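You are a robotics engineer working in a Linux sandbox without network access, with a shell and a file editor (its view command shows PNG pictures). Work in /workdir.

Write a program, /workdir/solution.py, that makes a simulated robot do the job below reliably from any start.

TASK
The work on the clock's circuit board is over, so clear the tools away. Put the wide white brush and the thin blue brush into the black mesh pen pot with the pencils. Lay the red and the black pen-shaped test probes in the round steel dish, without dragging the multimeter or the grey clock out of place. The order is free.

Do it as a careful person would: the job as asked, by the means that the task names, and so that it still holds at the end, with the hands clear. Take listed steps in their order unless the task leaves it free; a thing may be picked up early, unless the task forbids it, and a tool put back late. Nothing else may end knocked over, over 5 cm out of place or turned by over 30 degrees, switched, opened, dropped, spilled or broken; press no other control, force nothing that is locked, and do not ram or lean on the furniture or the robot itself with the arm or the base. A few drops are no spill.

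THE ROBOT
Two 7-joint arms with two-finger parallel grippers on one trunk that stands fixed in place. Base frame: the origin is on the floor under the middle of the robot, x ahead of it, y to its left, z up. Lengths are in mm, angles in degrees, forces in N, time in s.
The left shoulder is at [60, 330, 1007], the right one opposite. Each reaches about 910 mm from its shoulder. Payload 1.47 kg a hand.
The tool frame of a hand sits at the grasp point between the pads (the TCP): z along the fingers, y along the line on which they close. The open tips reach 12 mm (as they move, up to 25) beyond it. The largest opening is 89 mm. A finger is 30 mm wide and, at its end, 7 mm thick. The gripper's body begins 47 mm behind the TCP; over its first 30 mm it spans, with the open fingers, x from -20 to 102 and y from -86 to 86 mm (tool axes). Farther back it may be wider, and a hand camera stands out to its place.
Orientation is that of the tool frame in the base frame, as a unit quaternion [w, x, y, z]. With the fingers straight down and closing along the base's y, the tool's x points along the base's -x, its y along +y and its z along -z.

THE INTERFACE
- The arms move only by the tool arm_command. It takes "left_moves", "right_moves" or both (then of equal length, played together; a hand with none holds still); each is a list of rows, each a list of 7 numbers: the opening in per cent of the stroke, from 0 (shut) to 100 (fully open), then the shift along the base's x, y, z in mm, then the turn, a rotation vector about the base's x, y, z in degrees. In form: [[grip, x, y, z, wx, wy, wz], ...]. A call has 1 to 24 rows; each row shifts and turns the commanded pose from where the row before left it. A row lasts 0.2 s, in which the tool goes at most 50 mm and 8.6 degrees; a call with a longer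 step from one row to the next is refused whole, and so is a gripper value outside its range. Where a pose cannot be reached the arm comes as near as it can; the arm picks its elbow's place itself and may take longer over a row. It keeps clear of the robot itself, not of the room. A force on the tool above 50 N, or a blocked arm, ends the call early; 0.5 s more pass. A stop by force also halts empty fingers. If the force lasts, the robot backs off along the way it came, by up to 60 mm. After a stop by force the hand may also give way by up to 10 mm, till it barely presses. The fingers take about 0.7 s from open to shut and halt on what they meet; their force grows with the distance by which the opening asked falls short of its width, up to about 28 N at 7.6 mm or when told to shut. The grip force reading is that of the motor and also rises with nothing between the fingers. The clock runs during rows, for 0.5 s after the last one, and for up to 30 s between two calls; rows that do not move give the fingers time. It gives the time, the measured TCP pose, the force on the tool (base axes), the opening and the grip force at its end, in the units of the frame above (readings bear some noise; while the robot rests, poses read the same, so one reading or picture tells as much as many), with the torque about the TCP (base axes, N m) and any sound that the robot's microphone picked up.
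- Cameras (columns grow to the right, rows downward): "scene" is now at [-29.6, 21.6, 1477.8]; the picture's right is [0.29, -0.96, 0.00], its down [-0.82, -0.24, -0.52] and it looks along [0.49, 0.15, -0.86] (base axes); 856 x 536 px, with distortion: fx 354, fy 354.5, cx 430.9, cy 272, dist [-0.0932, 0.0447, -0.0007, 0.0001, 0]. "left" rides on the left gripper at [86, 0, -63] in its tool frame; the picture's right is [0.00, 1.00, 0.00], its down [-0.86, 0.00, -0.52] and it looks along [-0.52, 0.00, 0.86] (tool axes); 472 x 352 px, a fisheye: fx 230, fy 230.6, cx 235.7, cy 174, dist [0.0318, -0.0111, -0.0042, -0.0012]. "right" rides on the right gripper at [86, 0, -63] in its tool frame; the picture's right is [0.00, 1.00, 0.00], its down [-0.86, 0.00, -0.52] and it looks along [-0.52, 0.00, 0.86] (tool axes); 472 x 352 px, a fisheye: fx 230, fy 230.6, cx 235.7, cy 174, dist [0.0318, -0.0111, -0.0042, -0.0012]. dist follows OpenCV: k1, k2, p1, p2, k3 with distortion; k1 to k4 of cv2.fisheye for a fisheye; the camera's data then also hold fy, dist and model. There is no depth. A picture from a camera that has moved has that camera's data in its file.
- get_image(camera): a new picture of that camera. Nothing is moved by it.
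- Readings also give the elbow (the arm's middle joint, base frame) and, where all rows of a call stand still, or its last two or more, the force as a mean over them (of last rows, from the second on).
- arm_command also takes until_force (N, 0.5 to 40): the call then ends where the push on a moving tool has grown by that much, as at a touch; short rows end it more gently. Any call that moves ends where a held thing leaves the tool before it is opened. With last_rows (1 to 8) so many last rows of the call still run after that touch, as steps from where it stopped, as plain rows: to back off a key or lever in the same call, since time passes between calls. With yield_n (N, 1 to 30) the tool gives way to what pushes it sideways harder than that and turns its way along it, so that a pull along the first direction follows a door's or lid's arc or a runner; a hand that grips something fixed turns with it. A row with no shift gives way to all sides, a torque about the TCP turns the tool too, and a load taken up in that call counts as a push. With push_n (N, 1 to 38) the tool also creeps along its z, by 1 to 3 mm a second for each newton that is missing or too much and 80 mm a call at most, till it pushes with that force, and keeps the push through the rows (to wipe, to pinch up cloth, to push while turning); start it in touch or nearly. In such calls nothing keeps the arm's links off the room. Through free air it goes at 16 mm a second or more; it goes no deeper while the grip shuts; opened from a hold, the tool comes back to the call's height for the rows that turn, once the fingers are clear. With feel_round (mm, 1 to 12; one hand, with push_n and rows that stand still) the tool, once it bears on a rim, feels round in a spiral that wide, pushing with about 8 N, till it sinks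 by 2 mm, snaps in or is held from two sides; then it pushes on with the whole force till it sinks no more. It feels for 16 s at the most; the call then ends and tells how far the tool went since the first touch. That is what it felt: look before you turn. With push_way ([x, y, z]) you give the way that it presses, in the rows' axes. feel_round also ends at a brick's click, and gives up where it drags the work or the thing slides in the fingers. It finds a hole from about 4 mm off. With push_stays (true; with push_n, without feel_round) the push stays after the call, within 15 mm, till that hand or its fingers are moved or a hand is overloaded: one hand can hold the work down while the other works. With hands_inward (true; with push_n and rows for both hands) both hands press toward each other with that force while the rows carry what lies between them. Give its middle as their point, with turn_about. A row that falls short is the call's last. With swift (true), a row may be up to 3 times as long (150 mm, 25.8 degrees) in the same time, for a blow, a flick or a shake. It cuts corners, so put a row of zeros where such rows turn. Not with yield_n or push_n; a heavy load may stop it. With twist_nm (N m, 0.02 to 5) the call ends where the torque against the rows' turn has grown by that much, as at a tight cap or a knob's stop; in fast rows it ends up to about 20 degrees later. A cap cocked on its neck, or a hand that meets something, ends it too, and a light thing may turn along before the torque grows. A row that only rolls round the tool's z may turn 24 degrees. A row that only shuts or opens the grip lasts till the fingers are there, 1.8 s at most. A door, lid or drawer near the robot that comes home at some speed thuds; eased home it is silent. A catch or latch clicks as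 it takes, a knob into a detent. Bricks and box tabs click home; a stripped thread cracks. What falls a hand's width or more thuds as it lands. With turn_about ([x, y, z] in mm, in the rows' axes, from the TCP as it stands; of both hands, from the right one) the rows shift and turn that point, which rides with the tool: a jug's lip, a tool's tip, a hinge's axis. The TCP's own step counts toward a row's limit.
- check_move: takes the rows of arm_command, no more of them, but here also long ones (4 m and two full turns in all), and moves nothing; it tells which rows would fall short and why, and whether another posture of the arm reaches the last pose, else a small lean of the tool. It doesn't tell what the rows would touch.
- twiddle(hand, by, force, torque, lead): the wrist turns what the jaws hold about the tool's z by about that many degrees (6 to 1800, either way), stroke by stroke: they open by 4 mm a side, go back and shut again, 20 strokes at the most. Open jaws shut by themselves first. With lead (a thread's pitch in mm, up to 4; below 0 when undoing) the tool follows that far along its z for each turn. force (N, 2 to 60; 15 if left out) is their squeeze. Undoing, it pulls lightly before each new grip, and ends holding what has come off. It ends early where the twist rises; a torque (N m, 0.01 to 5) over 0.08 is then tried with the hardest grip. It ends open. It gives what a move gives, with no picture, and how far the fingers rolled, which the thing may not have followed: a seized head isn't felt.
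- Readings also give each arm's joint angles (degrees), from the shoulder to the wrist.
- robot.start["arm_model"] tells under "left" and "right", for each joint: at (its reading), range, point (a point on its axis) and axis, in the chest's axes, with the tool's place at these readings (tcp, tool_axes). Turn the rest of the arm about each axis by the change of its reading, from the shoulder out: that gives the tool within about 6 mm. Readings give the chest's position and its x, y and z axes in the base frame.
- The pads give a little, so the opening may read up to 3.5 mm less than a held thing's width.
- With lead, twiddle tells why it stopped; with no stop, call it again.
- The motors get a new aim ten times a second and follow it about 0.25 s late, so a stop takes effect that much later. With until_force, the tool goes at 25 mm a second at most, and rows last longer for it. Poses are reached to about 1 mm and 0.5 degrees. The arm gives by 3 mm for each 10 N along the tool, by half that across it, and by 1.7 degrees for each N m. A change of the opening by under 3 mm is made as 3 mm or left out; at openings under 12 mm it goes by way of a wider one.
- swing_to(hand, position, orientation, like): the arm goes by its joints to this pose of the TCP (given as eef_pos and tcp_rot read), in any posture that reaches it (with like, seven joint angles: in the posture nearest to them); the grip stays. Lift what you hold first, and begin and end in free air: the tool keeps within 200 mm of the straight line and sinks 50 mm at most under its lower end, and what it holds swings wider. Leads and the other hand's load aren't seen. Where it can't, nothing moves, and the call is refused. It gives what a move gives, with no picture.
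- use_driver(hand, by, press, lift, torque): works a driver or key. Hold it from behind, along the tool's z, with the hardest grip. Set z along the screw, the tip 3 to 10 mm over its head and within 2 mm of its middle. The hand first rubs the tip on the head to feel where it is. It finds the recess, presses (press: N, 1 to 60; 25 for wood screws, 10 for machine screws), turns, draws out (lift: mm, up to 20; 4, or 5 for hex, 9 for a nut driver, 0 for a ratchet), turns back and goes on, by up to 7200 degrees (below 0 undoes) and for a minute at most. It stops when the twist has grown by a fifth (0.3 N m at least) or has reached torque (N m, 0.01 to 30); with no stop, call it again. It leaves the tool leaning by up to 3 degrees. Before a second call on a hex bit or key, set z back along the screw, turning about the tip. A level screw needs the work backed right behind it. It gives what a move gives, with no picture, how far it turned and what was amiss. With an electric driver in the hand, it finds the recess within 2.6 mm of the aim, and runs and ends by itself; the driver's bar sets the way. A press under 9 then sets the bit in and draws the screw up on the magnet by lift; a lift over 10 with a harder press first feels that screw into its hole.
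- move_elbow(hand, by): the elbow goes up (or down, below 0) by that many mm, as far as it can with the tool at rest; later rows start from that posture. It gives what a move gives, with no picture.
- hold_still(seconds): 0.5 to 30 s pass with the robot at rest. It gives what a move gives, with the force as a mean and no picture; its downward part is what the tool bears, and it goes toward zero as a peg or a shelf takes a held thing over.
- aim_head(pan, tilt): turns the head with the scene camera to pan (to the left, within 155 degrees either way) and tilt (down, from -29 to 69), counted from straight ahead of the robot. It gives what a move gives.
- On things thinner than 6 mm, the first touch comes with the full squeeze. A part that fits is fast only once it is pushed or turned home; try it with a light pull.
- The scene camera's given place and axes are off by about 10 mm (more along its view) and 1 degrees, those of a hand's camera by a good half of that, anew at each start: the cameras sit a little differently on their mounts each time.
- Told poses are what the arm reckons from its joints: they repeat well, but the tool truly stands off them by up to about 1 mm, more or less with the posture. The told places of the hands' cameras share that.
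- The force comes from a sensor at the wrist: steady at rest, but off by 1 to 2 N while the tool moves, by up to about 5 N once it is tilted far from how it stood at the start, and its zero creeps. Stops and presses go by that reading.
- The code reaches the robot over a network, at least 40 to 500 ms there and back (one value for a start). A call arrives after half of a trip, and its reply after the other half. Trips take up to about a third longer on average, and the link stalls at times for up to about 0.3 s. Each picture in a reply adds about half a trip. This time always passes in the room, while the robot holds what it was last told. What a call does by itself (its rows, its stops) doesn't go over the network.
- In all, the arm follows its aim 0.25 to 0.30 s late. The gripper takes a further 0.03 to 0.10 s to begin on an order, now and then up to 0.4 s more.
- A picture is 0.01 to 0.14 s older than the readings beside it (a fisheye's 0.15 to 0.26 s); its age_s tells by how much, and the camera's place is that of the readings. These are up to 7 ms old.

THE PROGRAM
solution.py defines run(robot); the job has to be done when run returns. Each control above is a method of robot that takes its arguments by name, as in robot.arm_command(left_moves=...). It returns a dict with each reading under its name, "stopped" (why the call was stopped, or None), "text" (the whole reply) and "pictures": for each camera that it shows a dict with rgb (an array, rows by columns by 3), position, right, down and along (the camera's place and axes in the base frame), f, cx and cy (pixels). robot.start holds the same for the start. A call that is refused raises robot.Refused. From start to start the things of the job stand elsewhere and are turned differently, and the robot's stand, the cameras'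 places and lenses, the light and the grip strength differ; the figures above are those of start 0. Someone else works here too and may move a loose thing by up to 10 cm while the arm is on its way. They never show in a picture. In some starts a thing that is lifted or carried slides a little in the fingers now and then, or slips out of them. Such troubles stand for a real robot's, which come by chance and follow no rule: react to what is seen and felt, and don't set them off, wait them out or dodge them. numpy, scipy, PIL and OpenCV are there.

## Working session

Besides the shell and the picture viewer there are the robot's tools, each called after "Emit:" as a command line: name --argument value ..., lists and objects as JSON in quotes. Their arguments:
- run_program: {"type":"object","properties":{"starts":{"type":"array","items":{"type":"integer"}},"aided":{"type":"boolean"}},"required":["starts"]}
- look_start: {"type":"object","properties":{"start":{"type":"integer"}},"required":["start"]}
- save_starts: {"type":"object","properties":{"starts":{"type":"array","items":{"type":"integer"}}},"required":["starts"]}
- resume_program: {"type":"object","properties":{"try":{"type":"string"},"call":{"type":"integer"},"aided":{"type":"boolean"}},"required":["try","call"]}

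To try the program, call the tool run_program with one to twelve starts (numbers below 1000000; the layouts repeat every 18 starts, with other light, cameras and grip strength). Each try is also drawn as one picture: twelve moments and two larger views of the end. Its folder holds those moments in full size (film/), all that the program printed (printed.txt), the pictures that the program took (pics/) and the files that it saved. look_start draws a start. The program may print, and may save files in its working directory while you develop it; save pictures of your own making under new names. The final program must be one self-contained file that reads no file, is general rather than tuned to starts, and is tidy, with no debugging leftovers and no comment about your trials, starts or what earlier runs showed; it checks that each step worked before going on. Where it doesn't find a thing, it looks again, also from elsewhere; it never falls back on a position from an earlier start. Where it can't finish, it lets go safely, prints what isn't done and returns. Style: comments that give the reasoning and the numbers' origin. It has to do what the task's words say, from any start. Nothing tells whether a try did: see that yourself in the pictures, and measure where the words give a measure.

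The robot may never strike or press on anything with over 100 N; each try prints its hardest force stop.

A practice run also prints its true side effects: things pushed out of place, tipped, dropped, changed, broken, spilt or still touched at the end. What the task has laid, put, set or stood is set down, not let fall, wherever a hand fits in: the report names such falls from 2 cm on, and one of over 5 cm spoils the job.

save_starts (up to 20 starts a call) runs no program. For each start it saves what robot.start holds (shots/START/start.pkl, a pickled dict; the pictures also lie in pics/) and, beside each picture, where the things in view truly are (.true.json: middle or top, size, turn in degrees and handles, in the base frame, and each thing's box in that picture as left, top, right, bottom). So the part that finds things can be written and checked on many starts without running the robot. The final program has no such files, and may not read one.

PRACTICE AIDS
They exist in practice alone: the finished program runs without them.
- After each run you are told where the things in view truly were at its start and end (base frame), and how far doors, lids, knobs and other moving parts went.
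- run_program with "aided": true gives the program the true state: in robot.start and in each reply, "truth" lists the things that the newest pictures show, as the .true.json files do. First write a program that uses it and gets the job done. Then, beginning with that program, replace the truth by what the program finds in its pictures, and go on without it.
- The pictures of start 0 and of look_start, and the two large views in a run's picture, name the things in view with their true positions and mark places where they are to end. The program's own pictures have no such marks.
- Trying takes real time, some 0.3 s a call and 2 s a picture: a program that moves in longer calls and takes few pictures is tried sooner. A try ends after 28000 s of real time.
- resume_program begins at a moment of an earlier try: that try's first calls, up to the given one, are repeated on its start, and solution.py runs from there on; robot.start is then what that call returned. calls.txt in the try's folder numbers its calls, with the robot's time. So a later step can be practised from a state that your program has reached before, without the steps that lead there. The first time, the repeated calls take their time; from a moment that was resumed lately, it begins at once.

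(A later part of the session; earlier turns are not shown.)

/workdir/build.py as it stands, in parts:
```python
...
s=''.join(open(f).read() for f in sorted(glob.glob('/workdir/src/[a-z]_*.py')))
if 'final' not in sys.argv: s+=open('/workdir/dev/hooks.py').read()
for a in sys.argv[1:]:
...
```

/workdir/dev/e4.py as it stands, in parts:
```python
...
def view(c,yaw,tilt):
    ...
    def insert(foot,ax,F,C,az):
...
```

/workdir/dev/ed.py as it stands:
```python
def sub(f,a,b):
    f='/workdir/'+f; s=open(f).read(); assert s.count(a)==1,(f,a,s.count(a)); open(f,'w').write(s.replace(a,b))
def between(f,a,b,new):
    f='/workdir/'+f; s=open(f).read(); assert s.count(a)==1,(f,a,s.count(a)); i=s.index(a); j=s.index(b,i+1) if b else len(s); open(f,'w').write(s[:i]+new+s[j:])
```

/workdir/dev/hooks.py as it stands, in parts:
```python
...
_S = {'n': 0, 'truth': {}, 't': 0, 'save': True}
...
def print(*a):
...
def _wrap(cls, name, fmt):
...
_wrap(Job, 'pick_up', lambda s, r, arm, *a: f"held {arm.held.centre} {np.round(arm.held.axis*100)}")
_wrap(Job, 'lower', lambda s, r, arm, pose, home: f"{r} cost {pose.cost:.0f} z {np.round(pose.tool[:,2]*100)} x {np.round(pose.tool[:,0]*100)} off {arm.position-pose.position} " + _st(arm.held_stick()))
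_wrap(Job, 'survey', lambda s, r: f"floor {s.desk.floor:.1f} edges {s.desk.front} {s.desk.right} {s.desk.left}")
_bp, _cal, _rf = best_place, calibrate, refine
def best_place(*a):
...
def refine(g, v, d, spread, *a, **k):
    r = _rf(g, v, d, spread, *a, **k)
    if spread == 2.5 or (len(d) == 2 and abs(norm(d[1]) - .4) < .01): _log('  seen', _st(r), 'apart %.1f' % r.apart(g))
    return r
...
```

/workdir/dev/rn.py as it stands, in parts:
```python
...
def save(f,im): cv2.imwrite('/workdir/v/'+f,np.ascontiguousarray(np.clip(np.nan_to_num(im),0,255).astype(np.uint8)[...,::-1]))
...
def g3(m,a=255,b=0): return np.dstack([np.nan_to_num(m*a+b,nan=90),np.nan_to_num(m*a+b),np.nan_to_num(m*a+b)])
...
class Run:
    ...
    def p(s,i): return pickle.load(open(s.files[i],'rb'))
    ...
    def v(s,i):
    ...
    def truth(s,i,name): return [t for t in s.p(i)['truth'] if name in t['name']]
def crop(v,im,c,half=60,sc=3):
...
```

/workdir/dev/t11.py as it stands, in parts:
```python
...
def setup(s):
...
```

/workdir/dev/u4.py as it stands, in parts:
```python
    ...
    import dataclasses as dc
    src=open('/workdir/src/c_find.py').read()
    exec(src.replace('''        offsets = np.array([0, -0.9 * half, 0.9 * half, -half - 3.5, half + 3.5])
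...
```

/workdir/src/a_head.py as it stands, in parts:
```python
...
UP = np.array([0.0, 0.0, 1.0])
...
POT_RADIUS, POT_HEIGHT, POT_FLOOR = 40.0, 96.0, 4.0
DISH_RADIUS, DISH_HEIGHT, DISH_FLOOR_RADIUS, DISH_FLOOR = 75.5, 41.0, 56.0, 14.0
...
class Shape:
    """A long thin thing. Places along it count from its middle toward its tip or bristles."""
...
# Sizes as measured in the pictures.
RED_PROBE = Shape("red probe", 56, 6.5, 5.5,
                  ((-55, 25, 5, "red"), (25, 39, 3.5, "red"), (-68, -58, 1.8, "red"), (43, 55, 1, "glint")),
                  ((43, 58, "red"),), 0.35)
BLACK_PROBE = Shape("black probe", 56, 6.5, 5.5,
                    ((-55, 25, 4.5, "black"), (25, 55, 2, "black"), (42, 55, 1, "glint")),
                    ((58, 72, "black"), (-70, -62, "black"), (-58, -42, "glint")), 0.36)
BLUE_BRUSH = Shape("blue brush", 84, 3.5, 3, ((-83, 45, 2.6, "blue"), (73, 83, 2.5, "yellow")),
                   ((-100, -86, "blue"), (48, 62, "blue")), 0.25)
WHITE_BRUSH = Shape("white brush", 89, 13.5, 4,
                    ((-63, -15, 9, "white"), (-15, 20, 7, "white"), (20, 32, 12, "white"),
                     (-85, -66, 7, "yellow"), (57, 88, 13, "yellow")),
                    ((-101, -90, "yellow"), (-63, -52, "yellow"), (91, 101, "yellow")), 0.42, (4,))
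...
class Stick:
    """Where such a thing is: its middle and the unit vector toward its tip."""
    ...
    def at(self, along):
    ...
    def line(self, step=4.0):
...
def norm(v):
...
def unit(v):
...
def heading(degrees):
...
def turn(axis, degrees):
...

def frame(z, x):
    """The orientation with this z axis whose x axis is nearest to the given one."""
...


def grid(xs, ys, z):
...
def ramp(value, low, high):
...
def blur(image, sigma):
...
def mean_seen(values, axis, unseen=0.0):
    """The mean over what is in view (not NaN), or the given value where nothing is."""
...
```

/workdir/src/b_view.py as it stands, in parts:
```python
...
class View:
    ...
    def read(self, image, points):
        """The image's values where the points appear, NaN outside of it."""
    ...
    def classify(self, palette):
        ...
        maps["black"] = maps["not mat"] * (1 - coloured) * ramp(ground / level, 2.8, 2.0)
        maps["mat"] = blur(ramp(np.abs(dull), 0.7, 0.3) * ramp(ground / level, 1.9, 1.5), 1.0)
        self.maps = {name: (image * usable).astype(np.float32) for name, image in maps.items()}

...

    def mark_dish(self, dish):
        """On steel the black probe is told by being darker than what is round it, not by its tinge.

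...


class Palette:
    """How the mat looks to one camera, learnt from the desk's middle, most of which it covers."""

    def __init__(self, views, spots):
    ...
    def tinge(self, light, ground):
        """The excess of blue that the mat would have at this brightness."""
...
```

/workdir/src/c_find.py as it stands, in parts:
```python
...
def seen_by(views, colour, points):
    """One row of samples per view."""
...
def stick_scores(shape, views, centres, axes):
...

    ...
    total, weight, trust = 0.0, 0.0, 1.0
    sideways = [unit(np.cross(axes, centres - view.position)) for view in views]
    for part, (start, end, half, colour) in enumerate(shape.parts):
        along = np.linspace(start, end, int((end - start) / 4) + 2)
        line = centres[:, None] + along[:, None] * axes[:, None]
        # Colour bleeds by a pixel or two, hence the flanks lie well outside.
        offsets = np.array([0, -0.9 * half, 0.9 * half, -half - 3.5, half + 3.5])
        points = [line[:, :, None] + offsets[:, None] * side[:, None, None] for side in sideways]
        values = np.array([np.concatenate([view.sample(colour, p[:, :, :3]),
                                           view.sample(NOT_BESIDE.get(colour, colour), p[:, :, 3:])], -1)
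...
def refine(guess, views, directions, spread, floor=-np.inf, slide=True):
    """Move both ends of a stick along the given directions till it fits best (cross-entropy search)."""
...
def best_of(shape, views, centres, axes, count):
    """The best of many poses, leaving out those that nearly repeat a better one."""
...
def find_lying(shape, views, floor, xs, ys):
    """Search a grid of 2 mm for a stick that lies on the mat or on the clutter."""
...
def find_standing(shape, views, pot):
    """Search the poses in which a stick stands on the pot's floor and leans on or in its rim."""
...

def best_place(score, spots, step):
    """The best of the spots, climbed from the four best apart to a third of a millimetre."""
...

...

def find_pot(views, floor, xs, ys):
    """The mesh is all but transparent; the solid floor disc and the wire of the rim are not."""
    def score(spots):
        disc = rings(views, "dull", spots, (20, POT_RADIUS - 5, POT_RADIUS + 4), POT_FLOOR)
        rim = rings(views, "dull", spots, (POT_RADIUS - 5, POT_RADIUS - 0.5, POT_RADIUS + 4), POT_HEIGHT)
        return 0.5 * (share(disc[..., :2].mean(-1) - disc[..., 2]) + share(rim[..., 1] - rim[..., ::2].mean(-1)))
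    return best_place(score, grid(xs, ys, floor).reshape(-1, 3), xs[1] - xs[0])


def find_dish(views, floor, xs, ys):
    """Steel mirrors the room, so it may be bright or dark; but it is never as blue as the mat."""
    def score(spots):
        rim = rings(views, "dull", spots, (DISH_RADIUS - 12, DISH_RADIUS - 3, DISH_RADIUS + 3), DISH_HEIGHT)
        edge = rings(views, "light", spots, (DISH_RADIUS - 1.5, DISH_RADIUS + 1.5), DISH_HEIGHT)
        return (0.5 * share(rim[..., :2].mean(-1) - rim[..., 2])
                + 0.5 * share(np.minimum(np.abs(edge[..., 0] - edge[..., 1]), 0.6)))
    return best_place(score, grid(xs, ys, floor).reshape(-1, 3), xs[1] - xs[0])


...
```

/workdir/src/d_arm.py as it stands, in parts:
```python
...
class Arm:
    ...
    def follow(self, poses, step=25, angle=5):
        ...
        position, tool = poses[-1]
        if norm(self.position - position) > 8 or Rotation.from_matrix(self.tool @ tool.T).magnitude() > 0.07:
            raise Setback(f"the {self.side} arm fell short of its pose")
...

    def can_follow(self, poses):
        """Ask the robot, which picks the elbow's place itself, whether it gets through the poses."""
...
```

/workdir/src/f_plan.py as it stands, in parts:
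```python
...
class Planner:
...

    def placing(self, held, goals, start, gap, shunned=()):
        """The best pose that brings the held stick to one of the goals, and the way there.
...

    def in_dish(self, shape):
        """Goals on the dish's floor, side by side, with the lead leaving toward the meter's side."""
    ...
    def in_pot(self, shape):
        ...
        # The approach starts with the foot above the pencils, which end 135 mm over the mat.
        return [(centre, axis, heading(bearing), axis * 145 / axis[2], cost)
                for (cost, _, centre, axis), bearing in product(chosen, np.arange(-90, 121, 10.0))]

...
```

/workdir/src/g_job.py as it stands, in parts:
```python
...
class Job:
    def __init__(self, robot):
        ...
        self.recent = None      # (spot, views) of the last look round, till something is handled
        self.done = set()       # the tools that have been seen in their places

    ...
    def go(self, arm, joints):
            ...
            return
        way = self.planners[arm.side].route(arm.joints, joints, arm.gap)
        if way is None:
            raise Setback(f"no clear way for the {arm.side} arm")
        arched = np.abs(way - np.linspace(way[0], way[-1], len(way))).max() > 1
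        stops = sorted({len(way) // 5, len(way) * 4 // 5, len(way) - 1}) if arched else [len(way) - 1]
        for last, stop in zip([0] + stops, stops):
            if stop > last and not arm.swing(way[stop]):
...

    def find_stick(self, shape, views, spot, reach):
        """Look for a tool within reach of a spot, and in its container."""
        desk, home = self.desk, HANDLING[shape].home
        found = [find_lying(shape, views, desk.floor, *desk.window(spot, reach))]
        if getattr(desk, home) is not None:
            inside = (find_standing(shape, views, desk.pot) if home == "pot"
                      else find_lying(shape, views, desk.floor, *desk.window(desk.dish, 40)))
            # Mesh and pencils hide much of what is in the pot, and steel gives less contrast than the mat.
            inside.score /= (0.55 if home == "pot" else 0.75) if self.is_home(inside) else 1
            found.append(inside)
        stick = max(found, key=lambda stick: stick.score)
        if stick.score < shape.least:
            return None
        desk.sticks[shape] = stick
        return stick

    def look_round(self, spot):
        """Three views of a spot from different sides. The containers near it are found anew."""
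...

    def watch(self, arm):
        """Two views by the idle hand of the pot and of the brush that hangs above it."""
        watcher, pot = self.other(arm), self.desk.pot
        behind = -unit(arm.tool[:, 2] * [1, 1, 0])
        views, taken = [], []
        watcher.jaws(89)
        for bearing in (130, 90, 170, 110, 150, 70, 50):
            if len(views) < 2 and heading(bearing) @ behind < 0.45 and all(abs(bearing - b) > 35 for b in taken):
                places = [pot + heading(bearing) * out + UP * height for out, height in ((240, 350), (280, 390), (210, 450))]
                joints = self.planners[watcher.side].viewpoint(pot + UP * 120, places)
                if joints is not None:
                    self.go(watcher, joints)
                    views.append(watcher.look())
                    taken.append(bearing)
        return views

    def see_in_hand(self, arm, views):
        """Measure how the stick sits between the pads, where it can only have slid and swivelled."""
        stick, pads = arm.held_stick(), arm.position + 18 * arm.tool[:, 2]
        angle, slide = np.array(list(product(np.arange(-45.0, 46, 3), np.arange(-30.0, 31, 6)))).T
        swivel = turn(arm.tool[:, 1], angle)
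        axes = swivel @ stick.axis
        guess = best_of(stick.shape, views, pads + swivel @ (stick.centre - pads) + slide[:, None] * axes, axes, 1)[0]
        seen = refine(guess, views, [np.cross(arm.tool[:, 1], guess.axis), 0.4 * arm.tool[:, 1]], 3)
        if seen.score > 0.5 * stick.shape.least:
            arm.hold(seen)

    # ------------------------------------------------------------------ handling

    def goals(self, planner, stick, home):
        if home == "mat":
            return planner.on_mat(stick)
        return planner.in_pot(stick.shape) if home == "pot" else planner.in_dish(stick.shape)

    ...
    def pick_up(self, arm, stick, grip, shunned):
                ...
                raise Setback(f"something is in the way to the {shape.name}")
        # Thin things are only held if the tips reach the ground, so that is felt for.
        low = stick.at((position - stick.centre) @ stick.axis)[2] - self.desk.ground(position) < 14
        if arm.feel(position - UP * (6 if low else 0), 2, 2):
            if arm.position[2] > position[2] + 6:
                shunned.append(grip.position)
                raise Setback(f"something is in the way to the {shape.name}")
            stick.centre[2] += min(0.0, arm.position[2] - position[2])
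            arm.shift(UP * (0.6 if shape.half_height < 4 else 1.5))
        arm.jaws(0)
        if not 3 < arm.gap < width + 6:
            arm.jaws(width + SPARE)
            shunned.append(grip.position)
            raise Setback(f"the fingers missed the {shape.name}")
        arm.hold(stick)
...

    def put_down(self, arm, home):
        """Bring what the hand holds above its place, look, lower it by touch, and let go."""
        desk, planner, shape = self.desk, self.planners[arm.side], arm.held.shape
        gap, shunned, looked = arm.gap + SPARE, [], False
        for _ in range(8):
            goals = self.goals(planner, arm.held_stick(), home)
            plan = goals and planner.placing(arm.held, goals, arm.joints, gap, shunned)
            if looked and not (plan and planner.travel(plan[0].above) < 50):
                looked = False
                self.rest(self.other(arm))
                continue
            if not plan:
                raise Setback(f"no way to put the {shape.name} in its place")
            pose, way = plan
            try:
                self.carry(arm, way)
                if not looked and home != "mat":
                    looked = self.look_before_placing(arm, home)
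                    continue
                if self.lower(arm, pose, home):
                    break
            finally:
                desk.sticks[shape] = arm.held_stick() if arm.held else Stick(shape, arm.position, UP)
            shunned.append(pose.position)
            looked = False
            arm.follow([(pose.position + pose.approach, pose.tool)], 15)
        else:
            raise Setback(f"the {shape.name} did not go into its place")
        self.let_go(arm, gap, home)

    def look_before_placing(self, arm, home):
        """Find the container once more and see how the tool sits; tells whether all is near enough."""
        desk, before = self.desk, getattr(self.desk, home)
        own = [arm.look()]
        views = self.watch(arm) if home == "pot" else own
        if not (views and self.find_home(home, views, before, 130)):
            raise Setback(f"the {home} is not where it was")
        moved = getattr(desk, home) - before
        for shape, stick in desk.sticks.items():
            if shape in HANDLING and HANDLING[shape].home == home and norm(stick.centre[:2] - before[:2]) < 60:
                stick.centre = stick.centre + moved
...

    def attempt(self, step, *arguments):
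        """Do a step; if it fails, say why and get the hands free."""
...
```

```bash
cd /workdir && grep -h "^ *1[67][0-9] " runs/009_start3/log.txt | tail -4 | cut -c1-250; python - <<'E'
import sys; sys.path.insert(0,'dev')
from ed import *
# shapes
between('src/a_head.py','RED_PROBE = Shape','WHITE_BRUSH = Shape','''RED_PROBE = Shape("red probe", 56, 6.5, 5.5,
                  ((-44, 22, 4.7, "red"), (-58, -46, 3, "red"), (24, 37, 3.2, "red"), (-72, -62, 1.5, "red"),
                   (40, 55, 0.7, "glint")), ((41, 58, "red"),), 0.35)
BLACK_PROBE = Shape("black probe", 56, 6.5, 5.5,
                    ((-44, 22, 4.5, "black"), (-58, -46, 2.8, "black"), (24, 38, 3, "black"), (40, 55, 1, "black"),
                     (40, 55, 0.7, "glint")), ((58, 70, "black"), (-58, -44, "glint")), 0.36)
BLUE_BRUSH = Shape("blue brush", 84, 3.5, 3, ((-83, 45, 2.6, "blue"), (73, 83, 2.5, "yellow")),
                   ((-100, -86, "blue"), (48, 62, "blue")), 0.4)
''')
sub('src/c_find.py','''    sideways = [unit(np.cross(axes, centres - view.position)) for view in views]
''','''    sideways = [unit(np.cross(axes, centres - view.position)) for view in views]
    # Colour bleeds by a pixel or two, hence the flanks lie three pixels outside.
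    margins = [3 * norm(centres.mean(0) - view.position) / view.picture["f"] for view in views]
''')
between('src/c_find.py','''        # Colour bleeds by a pixel or two, hence the flanks lie well''','''        values = np.array([np.conc''','''        points = [line[:, :, None] + np.c_[[0, -0.9 * half, 0.9 * half, -half - margin, half + margin]] * side[:, None, None]
                  for side, margin in zip(sideways, margins)]
''')
sub('src/c_find.py','''def best_place(''','''def find_raised(shape, views, spot):
    """Search the space above a spot for a stick in any direction, as across or against the pot."""
    start, end, _, colour = shape.parts[0]
    space = spot + np.vstack([grid(*[np.arange(-140, 141, 4)] * 2, z).reshape(-1, 3) for z in range(10, 160, 4)])
    # Only points on the stick show its colour in all views; lines are drawn through pairs of them.
    samples = seen_by(views, colour, space)
    points = space[np.argsort(np.where(np.isnan(samples), -0.4, -samples).max(0) - mean_seen(samples, 0))[:150]]
    first, second = np.random.default_rng(0).choice(points, (2, 400))
    axes = unit(second - first + 1e-3)
    support = (norm(np.cross(points - first[:, None], axes[:, None])) < 5).sum(1)
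    poses = [(first[i] + sign * axes[i] * (shift - (start + end) / 2), sign * axes[i])
             for i, sign, shift in product(np.argsort(-support)[:40], (1, -1), range(-60, 61, 12))]
    guesses = best_of(shape, views, *map(np.array, zip(*poses)), 2)
    return max((refine(guess, views, frame(guess.axis, heading(20.0) + UP).T[:2], 3) for guess in guesses),
               key=lambda stick: stick.score)


def best_place(''')
between('src/c_find.py','def find_pot(','def find_dish','''def find_pot(views, floor, xs, ys):
    """The mesh is all but transparent; the solid floor disc and the wire of the rim are not.

    Their contrast is capped, so that it has to be there all round. The green pencil, which shows
    within 25 mm of the pot's middle from any side, tells it from other round things.
    """
    green = [cv2.dilate(blur(np.nan_to_num(view.maps["green"]), 1), np.ones((41, 41))) for view in views]

    def score(spots):
        disc = rings(views, "dull", spots, (20, POT_RADIUS - 5, POT_RADIUS + 4), POT_FLOOR)
        rim = rings(views, "dull", spots, (POT_RADIUS - 5, POT_RADIUS - 0.5, POT_RADIUS + 4), POT_HEIGHT)
        contrasts = disc[..., :2].mean(-1) - disc[..., 2], rim[..., 1] - rim[..., ::2].mean(-1)
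        pencil = mean_seen(np.array([view.read(image, spots + UP * 70) for view, image in zip(views, green)]), 0)
        return sum(share(np.tanh(1.5 * contrast)) for contrast in contrasts) * (0.25 + 0.25 * ramp(pencil, 0, 0.3))
    return best_place(score, grid(xs, ys, floor).reshape(-1, 3), xs[1] - xs[0])


''')
between('src/b_view.py','    def mark_dish','\n\nclass Palette','''    def mark_dark(self, spot, where=Ellipsis):
        """On steel the black probe is told by being darker than what is round it, not by its tinge."""
        light = np.log(blur(self.rgb.max(2), 0.8) + 10)
        size = 2 * int(11 * self.picture["f"] / norm(spot - self.position)) + 3
        # Opening takes the highlight off the probe, closing then takes the probe off the steel.
        light = cv2.morphologyEx(light, cv2.MORPH_OPEN, np.ones((5, 5)))
        steel = cv2.morphologyEx(light, cv2.MORPH_CLOSE, cv2.getStructuringElement(cv2.MORPH_ELLIPSE, (size, size)))
        dark = ramp(steel - light, 0.08, 0.4) * (1 - self.maps["red"])
        self.maps["black"][where] = self.maps["not mat"][where] = dark[where]

    def mark_dish(self, dish):
        """The dish's wall is a dark band itself, so nothing is concluded there."""
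        whole = self.disc(dish + UP * DISH_HEIGHT, DISH_RADIUS + 3) | self.disc(dish, DISH_FLOOR_RADIUS + 6)
        self.maps["black"][whole] = self.maps["not mat"][whole] = np.nan
        floor = self.disc(dish + UP * DISH_FLOOR, DISH_FLOOR_RADIUS - 2)
        self.mark_dark(dish, floor & self.disc(dish + UP * DISH_HEIGHT, DISH_RADIUS - 3))
''')
between('src/g_job.py','''    def find_stick(''','''    def look_round''','''    def find_stick(self, shape, views, spot, reach):
        """Look for a tool within reach of a spot, and in and on its container."""
        desk, home = self.desk, HANDLING[shape].home
        found = [find_lying(shape, views, desk.floor, *desk.window(spot, reach))]
        if home == "pot" and desk.pot is not None:
            found += [find_standing(shape, views, desk.pot), find_raised(shape, views, desk.pot)]
        if home == "dish" and desk.dish is not None:
            found.append(find_lying(shape, views, desk.floor, *desk.window(desk.dish, 40)))
        # Mesh and pencils hide much of what is in the pot, and steel gives less contrast than the mat.
        found = [stick for stick in found if stick.score > shape.least * (0.6 if self.is_home(stick) else 1)]
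        if not found:
            return None
        desk.sticks[shape] = max(found, key=lambda stick: stick.score)
        return desk.sticks[shape]

''')
E
cat > dev/u5.py <<'E'
from rn import *
import re
names=sys.argv[1:]
for n in names:
    R=Run(n); ids=[]; d=Desk(R.floor); P=[];B={BLUE_BRUSH:[],WHITE_BRUSH:[]}; pot=None; k=0
    for l in R.log.splitlines():
        m=re.search(r'look p(\d+)',l)
        if m: ids.append(int(m.group(1)))
        m=re.search(r'find_home pot .* n(\d)',l)
        if m and len(P)<14:
            I=ids[-int(m.group(1)):] if ids[-1]>=R.nsurvey else list(range(6)); V=[R.v(i) for i in I]; t=[t for i in I for t in R.truth(i,'pen pot')]
            if not t: continue
            pot=np.array([*t[0]['centre'][:2],R.floor]); sc,p=find_pot(V,R.floor,*d.window(pot,130,6))
            xs,ys=d.window(pot+[0,200,0],130,6); sc2,p2=find_pot(V,R.floor,xs,ys)
            P.append('n%d:%.0f/%.0f(%.0f)'%(len(V),norm(p-pot),100*sc,100*sc2))
            if len(V)==3 and k<8:
              k+=1
              for sh,nm in((BLUE_BRUSH,'fine brush'),(WHITE_BRUSH,'flat brush')):
                t=[t for i in I for t in R.truth(i,nm)]; 
                B[sh].append('z%.0f:'%(t[0]['centre'][2] if t else 0)+','.join('%.0f/%.0f'%(norm(s.centre-t[0]['centre']) if t else 999,100*s.score) for s in (find_standing(sh,V,pot),find_raised(sh,V,pot))))
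    print(n,' '.join(P))
    for sh in B: print('    ',sh.name[:4],' '.join(B[sh]))
E
cd dev; time (python u5.py 008 009_start1 009_start2 009_start3 > /tmp/o1 2>&1 & python u5.py 009_start4 009_start5 009_start6 > /tmp/o2 2>&1; wait); cat /tmp/o1 /tmp/o2
```

```text
  169 feel to [704.6 380.7 786.1] left [704.3 380.5 786.3] q [-2 49  0 73 -4 61 90] gap 21.7 F [0.5, 0.0, 0.4]   (4s)
  170 feel to [704.6 380.7 774.1] left [705.  380.9 783.7] q [-2 49  0 73 -4 61 90] gap 21.7 F [0.2, 0.0, 0.3] stopped in row 4 (left hand): the force on the tool c (10s)
  172 follow left [704.6 380.6 785.7] q [-2 49  0 73 -4 61 90] gap 21.7 F [0.2, -0.2, -0.4]   (6s)
  178 jaws left [704.7 380.5 787.2] q [-2 49  0 73 -4 61 90] gap 6.5 F [0.1, -0.5, 2.2]   (34s)
008 n6:1/64(30) n6:1/64(30) n3:1/63(29) n2:2/60(15) n1:3/55(18) n3:2/62(33) n2:2/52(17) n1:3/41(18) n3:1/56(25) n3:1/52(30) n3:1/53(31)
     blue z756:153/8,2/94 z840:2/75,2/75 z840:3/67,3/67 z840:2/63,3/63 z840:3/63,3/63
     whit z774:298/17,439/3 z774:320/19,438/12 z836:2/30,190/26 z836:2/33,233/16 z836:3/34,150/17
009_start1 n6:1/69(31) n6:1/69(31) n3:1/62(32) n1:3/51(23) n1:2/54(23) n3:1/61(18) n2:1/46(17) n3:2/60(17) n3:1/58(33) n1:1/41(28) n1:13/43(28) n3:1/54(16)
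     blue z756:99/3,2/92 z830:1/67,24/62 z830:1/64,1/64 z830:2/59,46/64 z830:2/62,2/62
     whit z774:308/14,479/2 z774:302/8,404/5 z757:150/10,2/73 z757:155/11,5/78 z835:2/45,2/45
009_start2 n6:0/51(31) n6:0/51(31) n3:1/64(32) n3:2/60(31) n3:1/56(36) n3:1/50(40) n3:1/58(38) n3:1/55(37) n3:1/54(36) n3:1/54(35) n3:1/51(40) n3:1/61(28) n3:0/57(21) n3:0/56(27)
     blue z756:140/3,1/94 z756:135/5,1/93 z756:187/5,1/96 z756:169/4,1/95 z756:183/5,1/94 z756:167/5,0/94 z756:196/5,1/93 z756:194/5,1/94
     whit z774:314/11,376/6 z774:303/15,463/19 z774:322/7,439/13 z774:324/10,429/4 z774:355/10,414/37 z774:338/9,414/28 z774:341/15,417/27 z774:344/11,414/37
009_start3 n6:1/60(30) n6:1/60(30) n3:1/58(37) n2:1/57(30) n1:1/49(29) n3:1/61(35) n3:1/55(29) n2:1/53(17) n2:1/56(22) n1:2/44(18) n3:1/51(32)
     blue z756:105/3,1/92 z831:1/58,1/58 z831:42/66,53/76 z831:1/62,1/62
     whit z774:231/7,139/37 z774:216/16,104/18 z774:207/11,201/40 z845:4/31,161/34
009_start4 n6:1/62(30) n6:1/62(30) n3:1/55(36) n1:2/61(23) n1:2/60(23) n1:3/52(23) n3:0/54(16) n2:1/48(18) n3:1/45(15)
     blue z756:167/3,1/92 z826:1/74,1/74 z828:2/72,2/72
     whit z774:301/11,359/13 z774:345/11,185/2 z840:4/32,172/35
009_start5 n6:1/59(31) n6:1/59(31) n3:1/52(29) n1:2/56(22) n1:3/43(23) n1:1/62(17) n1:3/56(17) n1:3/46(16) n3:1/49(23) n2:2/47(13) n1:3/47(15) n3:1/49(30)
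     blue z756:139/3,2/87 z827:1/74,38/75 z827:2/64,2/64
     whit z774:323/18,197/37 z774:294/16,262/20 z846:12/38,7/38
009_start6 n6:1/37(18) n6:1/37(18) n3:1/33(18) n3:1/38(18) n3:1/36(18) n3:2/38(17) n3:0/35(19) n3:2/44(29) n2:18/31(18) n2:19/31(18) n3:1/36(18) n3:1/29(17) n3:1/40(32) n3:2/29(17)
     blue z756:189/5,300/0 z756:194/5,268/1 z756:159/3,2/92 z756:161/4,2/93 z853:32/30,3/89 z853:15/25,2/82 z853:29/26,3/81 z853:28/32,5/86
     whit z774:371/16,290/2 z774:370/17,440/36 z774:325/5,398/13 z774:356/10,458/15 z774:351/8,425/8 z774:353/14,297/33 z757:138/6,3/77 z757:137/7,2/82
real	1m2.385s
user	1m45.803s
sys	0m0.775s
```

```bash
cd /workdir && cat > dev/u6.py <<'E'
from rn import *
ims=[]
R=Run('009_start6')
for i in (2,32,33,34,65):
    v=R.v(i); c=[668,-188,800]; ims.append(np.vstack([crop(v,x,c,65,2) for x in (v.rgb*R.pal[v.picture['cam']].gains*1.6,g3(v.maps['dull'],120,60),g3(v.maps['green']))]))
print(R.pal['right'].weights,R.pal['right'].level,R.pal['right'].gains)
R=Run('009_start3')
l=[x for x in R.log.splitlines() if 'find_stick blue' in x or 'look p' in x]
k=[i for i,x in enumerate(l) if 'blue' in x][3]; n=int(re.search(r'p(\d+)',l[k-1]).group(1)); print(l[k],n)
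i=n;v=R.v(i); c=[635,-100,830]; ims.append(np.vstack([crop(R.v(j),R.v(j).rgb*1.6,c,65,2) for j in (i-2,i-1,i)]))
save('a.png',np.hstack(ims))
E
cd dev && python u6.py
```

```text
[0.14 0.04 5.54] 48.945072 [0.98 1.   1.05]
  758 find_stick blue brush [629.7 -87.6 830.6] [-36  33  87] sc 1.13 home True (2s) 81
```

View /workdir/v/a.png

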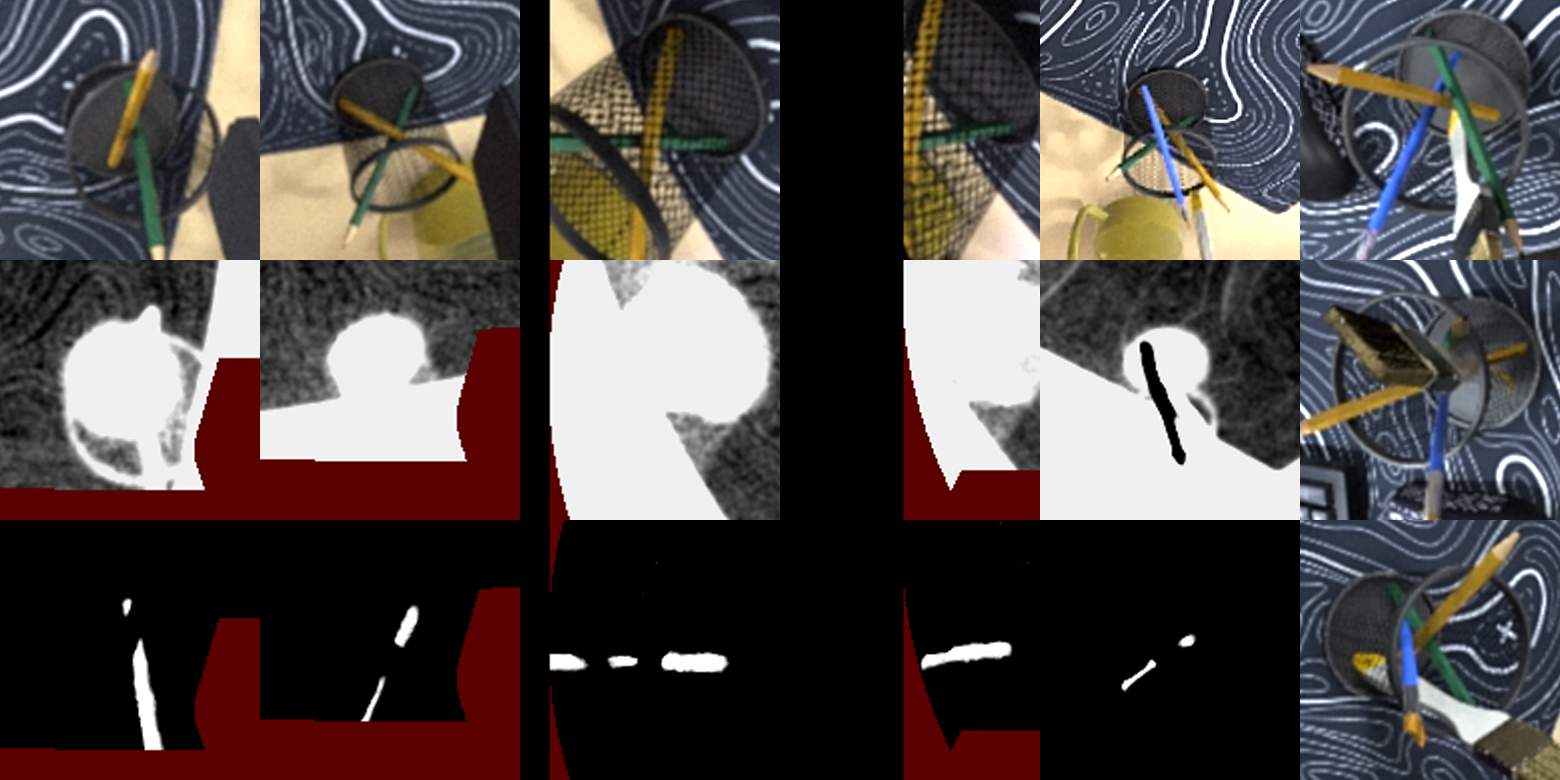

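```bash
cd /workdir && python - <<'E'
import sys; sys.path.insert(0,'dev')
from ed import *
sub('src/b_view.py','''        maps["mat"] = blur''','''        maps["dark"] = maps["not mat"] * ramp(light / level, 3.0, 1.8)
        maps["mat"] = blur''')
sub('src/c_find.py','''disc = rings(views, "dull"''','''disc = rings(views, "dark"''')
sub('src/c_find.py','''rim = rings(views, "dull", spots, (POT_R''','''rim = rings(views, "dark", spots, (POT_R''')
sub('src/g_job.py','''        found = [stick for stick in found if stick.score > shape.least * (0.6 if self.is_home(stick) else 1)]
        if not found:
            return None
        desk.sticks[shape] = max(found, key=lambda stick: stick.score)''','''        found = [stick for stick in found if stick.score > shape.least * (0.6 if self.is_home(stick) else 1)]
        if not found:
            return None
        desk.sticks[shape] = max(found, key=lambda stick: stick.score * (1.25 if self.is_home(stick) else 1))''')
E
cd dev; sed -i 's/if len(V)==3 and k<8:/if 0:/; s/    for sh in B: print.*//' u5.py; python u5.py 008 009_start1 009_start2 009_start3 009_start4 009_start5 009_start6
```

```text
008 n6:1/54(30) n6:1/54(30) n3:1/55(24) n2:1/56(14) n1:1/53(16) n3:1/53(35) n2:2/51(16) n1:5/41(17) n3:1/48(23) n3:1/45(29) n3:1/45(29)
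009_start1 n6:1/62(31) n6:1/62(31) n3:1/58(32) n1:2/50(19) n1:2/53(18) n3:2/54(16) n2:1/47(16) n3:1/54(15) n3:0/53(29) n1:1/40(24) n1:3/42(24) n3:1/47(15)
009_start2 n6:1/53(32) n6:1/53(32) n3:1/59(25) n3:2/57(30) n3:1/52(32) n3:1/52(38) n3:0/54(33) n3:1/51(33) n3:1/49(32) n3:1/49(33) n3:1/53(37) n3:1/57(19) n3:0/55(16) n3:0/54(20)
009_start3 n6:1/51(30) n6:1/51(30) n3:1/49(31) n2:1/49(26) n1:1/42(24) n3:1/51(35) n3:1/47(26) n2:1/47(17) n2:1/49(23) n1:2/41(23) n3:0/42(29)
009_start4 n6:2/51(31) n6:2/51(31) n3:1/49(33) n1:2/58(21) n1:2/57(21) n1:3/49(21) n3:1/46(15) n2:1/46(16) n3:1/38(14)
009_start5 n6:0/49(27) n6:0/49(27) n3:1/42(28) n1:2/51(18) n1:3/38(18) n1:1/54(16) n1:3/50(16) n1:4/42(18) n3:1/42(21) n2:2/46(12) n1:3/43(15) n3:0/42(24)
009_start6 n6:1/33(16) n6:1/33(16) n3:2/34(16) n3:1/37(16) n3:1/38(15) n3:2/39(15) n3:1/34(17) n3:1/40(29) n2:3/34(18) n2:3/32(17) n3:1/33(17) n3:1/31(15) n3:1/38(26) n3:1/30(15)
```

```bash
cd /workdir && python - <<'E'
import sys; sys.path.insert(0,'dev')
from ed import *
sub('src/c_find.py','(0.25 + 0.25 * ramp(pencil, 0, 0.3))','(0.15 + 0.35 * ramp(pencil, 0, 0.4))')

# ---- planner
between('src/f_plan.py','    def placing(','    def in_dish','''    def placing(self, held, goals, start, gap, shunned=(), stay=0.0):
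        """The best pose that brings the held stick to one of the goals, and the way there.

        A goal is (middle, axis, the way the fingers should point, approach, cost). With stay, each
        millimetre and degree that the hand has to go from its start costs that much.
        """
        desk = self.desk
        centres, axes, pointing, approaches, costs = [np.array(column) for column in zip(*goals)]
        tools = frame(axes, pointing) @ frame(held.axis, UP).T
        positions = centres - tools @ held.centre
        upright = abs(axes[0, 2]) > 0.7
        here, facing = self.chain.forward(start[None])[:2]
        costs = costs + stay * (norm(positions + approaches - here) + angle_between(tools, facing[0]))
        poses = [Pose(positions[i], tools[i], above, approaches[i], costs[i] + strain + 0.1 * self.travel(above, start))
                 for i, above, strain in self.reachable(positions, tools, approaches, (90, -90) if upright else (0,))]
        best, routes = None, 0
        for pose in sorted(poses, key=lambda pose: pose.cost):
            if (best and pose.cost >= best[0].cost) or routes > 25:
                break
            if any(norm(pose.position - place) < 8 for place in shunned):
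                continue
            moves = [0 * UP, pose.approach / 6, pose.approach / 3]
            if upright:     # the open hand leaves a standing brush backward
                moves += [-25 * pose.tool[:, 2], -50 * pose.tool[:, 2]]
            hand = self.hand(pose.position + np.array(moves), pose.tool, gap)[:, ::2]
            clearance = min(desk.things_distance(hand, held.shape).min(), desk.room_distance(hand[:, ::2]).min(),
                            desk.clutter_distance(hand[0]).min() + 8, hand[..., 2].min() - desk.floor + 8 * (not upright))
            pose.cost += 0.6 * shortfall(clearance, 16 if upright else 6)
            if (clearance < 2 and upright) or (best and pose.cost >= best[0].cost):
                continue
            routes += 1
            way = self.route(start, pose.above, 25, held)
            if way is not None:
                best = pose, way
        return best

''')
sub('src/f_plan.py','''        return [(centre, axis, heading(bearing), axis * 145 / axis[2], cost)
                for (cost, _, centre, axis), bearing in product(chosen, np.arange(-90, 121, 10.0))]''',
'''        # A hand that points to the right would hide the pot from the other hand's camera.
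        return [(centre, axis, heading(bearing), axis * 145 / axis[2], cost + 0.02 * shortfall(bearing, 0))
                for (cost, _, centre, axis), bearing in product(chosen, np.arange(-50, 131, 10.0))]''')
sub('src/a_head.py','''def frame(z, x):''','''def angle_between(a, b):
    """The angle of the turn from one orientation to the other."""
    return np.degrees(np.arccos(np.clip(((a * b).sum((-2, -1)) - 1) / 2, -1, 1)))


def frame(z, x):''')
sub('src/d_arm.py','''Rotation.from_matrix(self.tool @ tool.T).magnitude() > 0.07''','angle_between(self.tool, tool) > 4')

# ---- job
sub('src/g_job.py','''        way = self.planners[arm.side].route(arm.joints, joints, arm.gap)
        if way is None:
            raise''','''        way = self.planners[arm.side].route(arm.joints, joints, arm.gap)
        if way is None:
            arm.withdraw(60)
            way = self.planners[arm.side].route(arm.joints, joints, arm.gap)
        if way is None:
            raise''')
sub('src/d_arm.py','''    def can_follow''','''    def withdraw(self, rise):
        """Draw the empty hand away: a level one goes backward first, off the brush that it stood up."""
        back = self.position - 55 * self.tool[:, 2] * (self.tool[2, 2] > -0.7)
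        self.command(self.rows([(back, self.tool)], 12, 5) + [[self.grip, 0, 0, rise / 4, 0, 0, 0]] * 4)

    def can_follow''')
between('src/g_job.py','    def watch(','    # ------------------------------------------------------------------ handling','''    def watch(self, arm):
        """Up to two views by the idle hand of the pot and of the brush that hangs above it."""
        watcher, pot = self.other(arm), self.desk.pot
        views, taken = [], []
        watcher.jaws(89)
        # A brush swivels about the line on which the fingers close, so that is the best line of sight.
        for bearing in sorted(np.arange(30.0, 181, 15), key=lambda bearing: -abs(heading(bearing) @ arm.tool[:, 1])):
            if len(views) < 2 and heading(bearing) @ arm.tool[:, 2] > -0.6 and all(abs(bearing - b) > 35 for b in taken):
                places = [pot + heading(bearing) * out + UP * height for out, height in ((240, 350), (280, 390), (210, 450))]
                joints = self.planners[watcher.side].viewpoint(pot + UP * 120, places)
                if joints is not None:
                    self.go(watcher, joints)
                    views.append(watcher.look())
                    taken.append(bearing)
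        return views

    def see_in_hand(self, arm, views):
        """Measure how the stick sits between the pads, where it can only have slid and swivelled."""
        stick, pads = arm.held_stick(), arm.position + 18 * arm.tool[:, 2]
        # The hand's own camera lies in the plane of the swivel and can only tell the slide.
        angles, directions = np.zeros(1), [0.4 * arm.tool[:, 1]]
        if len(views) > 1:
            angles = np.arange(-45.0, 46, 3)
            directions.append(np.cross(arm.tool[:, 1], stick.axis))
        angle, slide = np.array(list(product(angles, np.arange(-30.0, 31, 6 if len(views) > 1 else 2)))).T
        swivel = turn(arm.tool[:, 1], angle)
        axes = swivel @ stick.axis
        guess = best_of(stick.shape, views, pads + swivel @ (stick.centre - pads) + slide[:, None] * axes, axes, 1)[0]
        seen, unslid = refine(guess, views, directions, 3), refine(stick, views, directions[:1], 2, slide=False)
        if seen.score > max(0.4 * stick.shape.least, unslid.score + 0.03):
            arm.hold(seen)

''')
between('src/g_job.py','''        # Thin things are only held''','''        arm.jaws(0)''','''        # Thin things are only held if the tips reach the ground, so that is felt for.
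        low = stick.at((position - stick.centre) @ stick.axis)[2] - self.desk.ground(position) < 14
        if arm.feel(position - UP * (6 if low else 0), 2, 2):
            touch = arm.position[2]
            if touch > position[2] + 6:
                shunned.append(grip.position)
                raise Setback(f"something is in the way to the {shape.name}")
            stick.centre[2] += min(0.0, touch - position[2])
            # Tips that drag over the mat while closing jam against it, so they have to be just clear.
            for rise in (1.3, 0.5, 0.5):
                if arm.position[2] < touch + 0.5:
                    arm.shift(UP * rise)
''')
between('src/g_job.py','    def put_down(','    def attempt(','''    def put_down(self, arm, home):
        """Bring what the hand holds above its place, look, lower it by touch, and let go."""
        shape, gap, shunned = arm.held.shape, arm.gap + SPARE, []
        try:
            for attempt in range(5):
                pose = self.hover(arm, home, gap, shunned)
                # A touch well above the place is a rim or a pencil. If it keeps coming, the tool has
                # turned in the fingers and one end is down already.
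                if self.lower(arm, pose, home, tolerance=(10, 10, 18, 25, 35)[attempt]):
                    break
                shunned.append(pose.position)
                arm.follow([(pose.position + pose.approach, pose.tool)], 15)
            else:
                raise Setback(f"the {shape.name} did not go into its place")
        finally:
            self.desk.sticks[shape] = arm.held_stick() if arm.held else Stick(shape, arm.position, UP)
        arm.jaws(gap)
        arm.withdraw(75)

    def hover(self, arm, home, gap, shunned):
        """Get above the place; each look from there may call for another pose. Returns the last."""
        planner, looked = self.planners[arm.side], False
        for look_again in (home != "mat", home != "mat", False):
            goals = self.goals(planner, arm.held_stick(), home)
            plan = goals and planner.placing(arm.held, goals, arm.joints, gap, shunned, stay=1.0 if looked else 0.0)
            near = plan and (norm(plan[0].position + plan[0].approach - arm.position) < 40
                             and angle_between(plan[0].tool, arm.tool) < 25)
            if near:
                arm.follow([(plan[0].position + plan[0].approach, plan[0].tool)], 15)
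            else:
                if looked:      # the watching arm may be in the way
                    self.rest(self.other(arm))
                    plan = goals and planner.placing(arm.held, goals, arm.joints, gap, shunned)
                if not plan:
                    raise Setback(f"no way to put the {arm.held.shape.name} in its place")
                self.carry(arm, plan[1])
            if (looked and near) or not look_again:
                return plan[0]
            self.look_before_placing(arm, home)
            looked = True

    def look_before_placing(self, arm, home):
        """Find the container once more, and see how the tool sits in the fingers."""
        desk, before = self.desk, getattr(self.desk, home)
        own = arm.look()
        views = self.watch(arm) if home == "pot" else []
        self.watching = bool(views)
        if (views or home == "dish") and not self.find_home(home, views or [own], before, 130):
            raise Setback(f"the {home} is not where it was")
        for shape, stick in desk.sticks.items():
            if shape in HANDLING and HANDLING[shape].home == home and norm(stick.centre[:2] - before[:2]) < 60:
                stick.centre = stick.centre + getattr(desk, home) - before
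        own.mark_dark(arm.held_stick().centre)
        self.see_in_hand(arm, views + [own])

    def lower(self, arm, pose, home, tolerance):
        """Go down till the tool rests; tells whether that happened where it should."""
        way_down = -unit(pose.approach)
        if not arm.feel(pose.position - 14 * way_down, 2, 4) and not arm.feel(pose.position + 15 * way_down, 1.5, 2):
            return False
        if (pose.position - arm.position) @ way_down > tolerance:
            return False
        if home == "pot" and self.watching:
            # The pot's floor feels just like the mat, so only a look tells that the pot is still there.
            before = self.desk.pot
            if self.find_home("pot", [self.other(arm).look()], before, 130) and norm(self.desk.pot - before) > 20:
                return False
        return True

    def recover(self):
        """Get both hands empty and clear of the desk."""
        self.recent = None
        for arm in self.arms.values():
            if arm.held:
                try:
                    self.rest(self.other(arm))
                    self.put_down(arm, "mat")
                except Setback as setback:
                    print(f"Setback: {setback}.")
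            if arm.held:
                arm.feel(np.r_[arm.position[:2], self.desk.floor], 2, 4)
                arm.jaws(arm.gap + SPARE)
            if arm.position[2] < self.desk.floor + 180:
                arm.withdraw(self.desk.floor + 180 - arm.position[2])

''')
sub('src/g_job.py','''        self.done = set() ''','''        self.watching = False   # whether the idle hand's camera is on the pot
        self.done = set() ''')
# hooks
sub('dev/hooks.py','''lambda s, r, arm, pose, home: f"{r} cost''','''lambda s, r, arm, pose, home, **k: f"{r} cost''')
sub('dev/hooks.py','''    if spread == 2.5 or (len(d) == 2 and abs(norm(d[1]) - .4) < .01)''','''    if spread == 2.5 or abs(norm(d[0]) - .4) < .01''')
sub('dev/hooks.py','''_bp, _cal''','''_init = Job.__init__
def _i(self, robot): _init(self, robot); _S['job'] = self
Job.__init__ = _i
def _dump():
    J = _S['job']; d = J.desk
    pickle.dump(dict(desk={k: v for k, v in d.__dict__.items() if k not in ('field', 'sticks')}, sticks={k.name: (v.centre, v.axis) for k, v in d.sticks.items()},
                     arms={h: dict(joints=a.joints, position=a.position, tool=a.tool, gap=a.gap, held=a.held and (a.held.shape.name, a.held.centre, a.held.axis)) for h, a in J.arms.items()}), open('s%04d.pkl' % _S['t'], 'wb'))
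def _pre(name):
    f = getattr(Job, name)
    def g(self, *a, **k): _dump(); return f(self, *a, **k)
    setattr(Job, name, g)
for _x in ('put_away', 'hover', 'recover'): _pre(_x)
_wrap(Job, 'carry', lambda s, r, arm, way: 'clear %.0f elbow %s' % (s.planners[arm.side].body_clearance(arm.joints[None])[0], arm.reply[arm.side + '_elbow']))
_bp, _cal''')
E
python build.py; cat > dev/t12.py <<'E'
from t11 import *
for s in [int(a) for a in sys.argv[1:]]:
    J,V=setup(s); d=J.desk; out=[]
    for sh,H in HANDLING.items():
        stk=d.sticks[sh]; d.map_clutter(V[H.side],*d.window(stk.centre,170),without=stk); pl=J.planners[H.side]; arm=J.arms[H.side]
        g,c=J.choose_grip(pl,stk,H.home,H.span,[])
        if g is None: out.append(f'{sh.name[:3]} NONE'); continue
        held=in_tool(stk,g.position,g.tool); p,way=pl.placing(held,J.goals(pl,stk,H.home),g.above,H.width+SPARE)
        o=f'{sh.name[:3]} c{c:.0f} g{g.cost:.0f}'
        keep=arm.joints,arm.position,arm.tool; arm.joints,arm.position,arm.tool=p.above,p.position+p.approach,p.tool; arm.held=held
        if H.home=='pot':
            o+=' h%.0f e%.0f cam%s j4 %.0f'%(np.degrees(np.arctan2(p.tool[1,2],p.tool[0,2])),np.degrees(np.arcsin(p.tool[2,2])),'U' if p.tool[2,0]>0 else 'D',p.above[3])
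            w=J.other(arm); w.jaws=lambda g:0; w.look=lambda:1; J.go=lambda a,j:0; o+=' w%d'%len(J.watch(arm))
        goals=pl.on_mat(arm.held_stick()); m=goals and pl.placing(held,goals,p.above,H.width+SPARE); o+=' mat %d/%s'%(len(goals),'%.0f'%m[0].cost if m else 'NO')
        arm.joints,arm.position,arm.tool=keep; arm.held=None; out.append(o)
        d.sticks[sh]=Stick(sh,p.position+p.tool@held.centre,p.tool@held.axis)
    print(s,d.pot[:2],' | '.join(out),flush=True)
E
cd dev; time (python t12.py 0 1 2 3 4 5 6 7 8 > /tmp/o1 2>&1 & python t12.py 9 10 11 12 13 14 15 16 17 > /tmp/o2 2>&1; wait); cat /tmp/o1 /tmp/o2
```

```text
1588 lines
0 [ 535. -165.] bla c13 g0 mat 0/NO | red c19 g4 mat 0/NO | blu c27 g4 h60 e-1 camU j4 137 w2 mat 130/74 | whi c71 g16 h-10 e-4 camD j4 151 w1 mat 72/88
1 [ 550. -164.] bla c9 g0 mat 0/NO | red c19 g4 mat 10/41 | blu c28 g0 h-0 e3 camD j4 163 w2 mat 60/95 | whi c234 g22 h30 e-1 camD j4 155 w2 mat 38/121
2 [ 522. -202.] bla c11 g0 mat 2/64 | red c18 g3 mat 22/28 | blu c184 g120 h-50 e0 camD j4 115 w1 mat 150/68 | whi c113 g1 h-0 e1 camD j4 166 w2 mat 128/75
3 [ 639. -107.] bla c58 g25 mat 0/NO | red c77 g29 mat 0/NO | blu c126 g113 h-10 e-16 camU j4 117 w1 mat 30/75 | whi c111 g48 h-10 e4 camD j4 129 w1 mat 20/80
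4 [ 583. -136.] bla c9 g1 mat 0/NO | red c22 g6 mat 14/51 | blu c28 g0 h0 e3 camD j4 148 w2 mat 12/137 | whi c271 g153 h59 e-6 camU j4 142 w2 mat 2/270
5 [ 529. -117.] bla c17 g3 mat 0/NO | red c73 g54 mat 12/58 | blu c33 g9 h60 e-1 camU j4 139 w2 mat 96/74 | whi c234 g145 h-30 e0 camU j4 129 w1 mat 42/114
6 [ 668. -188.] bla c10 g0 mat 0/NO | red c19 g4 mat 0/NO | blu c31 g0 h-20 e8 camU j4 129 w1 mat 104/67 | whi c238 g154 h-20 e2 camD j4 134 w1 mat 68/71
7 [ 456. -245.] bla c9 g0 mat 18/58 | red c17 g2 mat 14/60 | blu c27 g0 h-10 e-2 camU j4 165 w2 mat 150/78 | whi c81 g10 h80 e0 camU j4 140 w2 mat 150/76
8 [ 537. -195.] bla c16 g2 mat 0/NO | red c113 g97 mat 0/NO | blu c189 g165 h30 e-3 camU j4 153 w2 mat 140/78 | whi c139 g12 h-50 e4 camU j4 120 w1 mat 66/75
9 [ 540. -183.] bla c10 g0 mat 26/69 | red c59 g37 mat 22/78 | blu NONE | whi c72 g21 h60 e-1 camU j4 149 w2 mat 0/NO
10 [582. -80.] bla c16 g4 mat 0/NO | red c33 g16 mat 0/NO | blu NONE | whi c201 g144 h-10 e1 camU j4 135 w1 mat 32/105
11 [ 658. -258.] bla c9 g0 mat 0/NO | red c43 g14 mat 0/NO | blu c28 g0 h-11 e4 camD j4 149 w1 mat 150/69 | whi c208 g86 h-40 e8 camD j4 117 w1 mat 74/70
12 [ 530. -193.] bla c12 g1 mat 0/NO | red c50 g33 mat 0/NO | blu NONE | whi c78 g15 h60 e0 camU j4 143 w2 mat 6/201
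13 [ 677. -200.] bla c9 g0 mat 0/NO | red c19 g4 mat 4/57 | blu c66 g33 h-20 e3 camU j4 119 w1 mat 120/67 | whi c257 g151 h-10 e2 camD j4 137 w1 mat 58/71
14 [622. -96.] bla c15 g1 mat 2/117 | red c19 g3 mat 8/31 | blu c20 g0 h0 e-3 camD j4 138 w1 mat 106/67 | whi c207 g134 h0 e5 camD j4 133 w1 mat 54/72
15 [ 485. -176.] bla c15 g0 mat 4/66 | red c55 g37 mat 16/30 | blu c144 g106 h80 e1 camU j4 145 w2 mat 150/77 | whi c176 g38 h-40 e5 camU j4 131 w1 mat 150/74
16 [ 585. -134.] bla c9 g0 mat 0/NO | red c24 g8 mat 0/NO | blu c44 g28 h-11 e-5 camD j4 129 w1 mat 68/73 | whi c89 g17 h-10 e-3 camU j4 136 w1 mat 40/129
17 [ 600. -217.] bla c9 g0 mat 0/NO | red c72 g56 mat 0/NO | blu NONE | whi c131 g58 h-20 e0 camU j4 143 w1 mat 4/184
real	3m12.131s
user	5m54.674s
sys	0m9.635s
```

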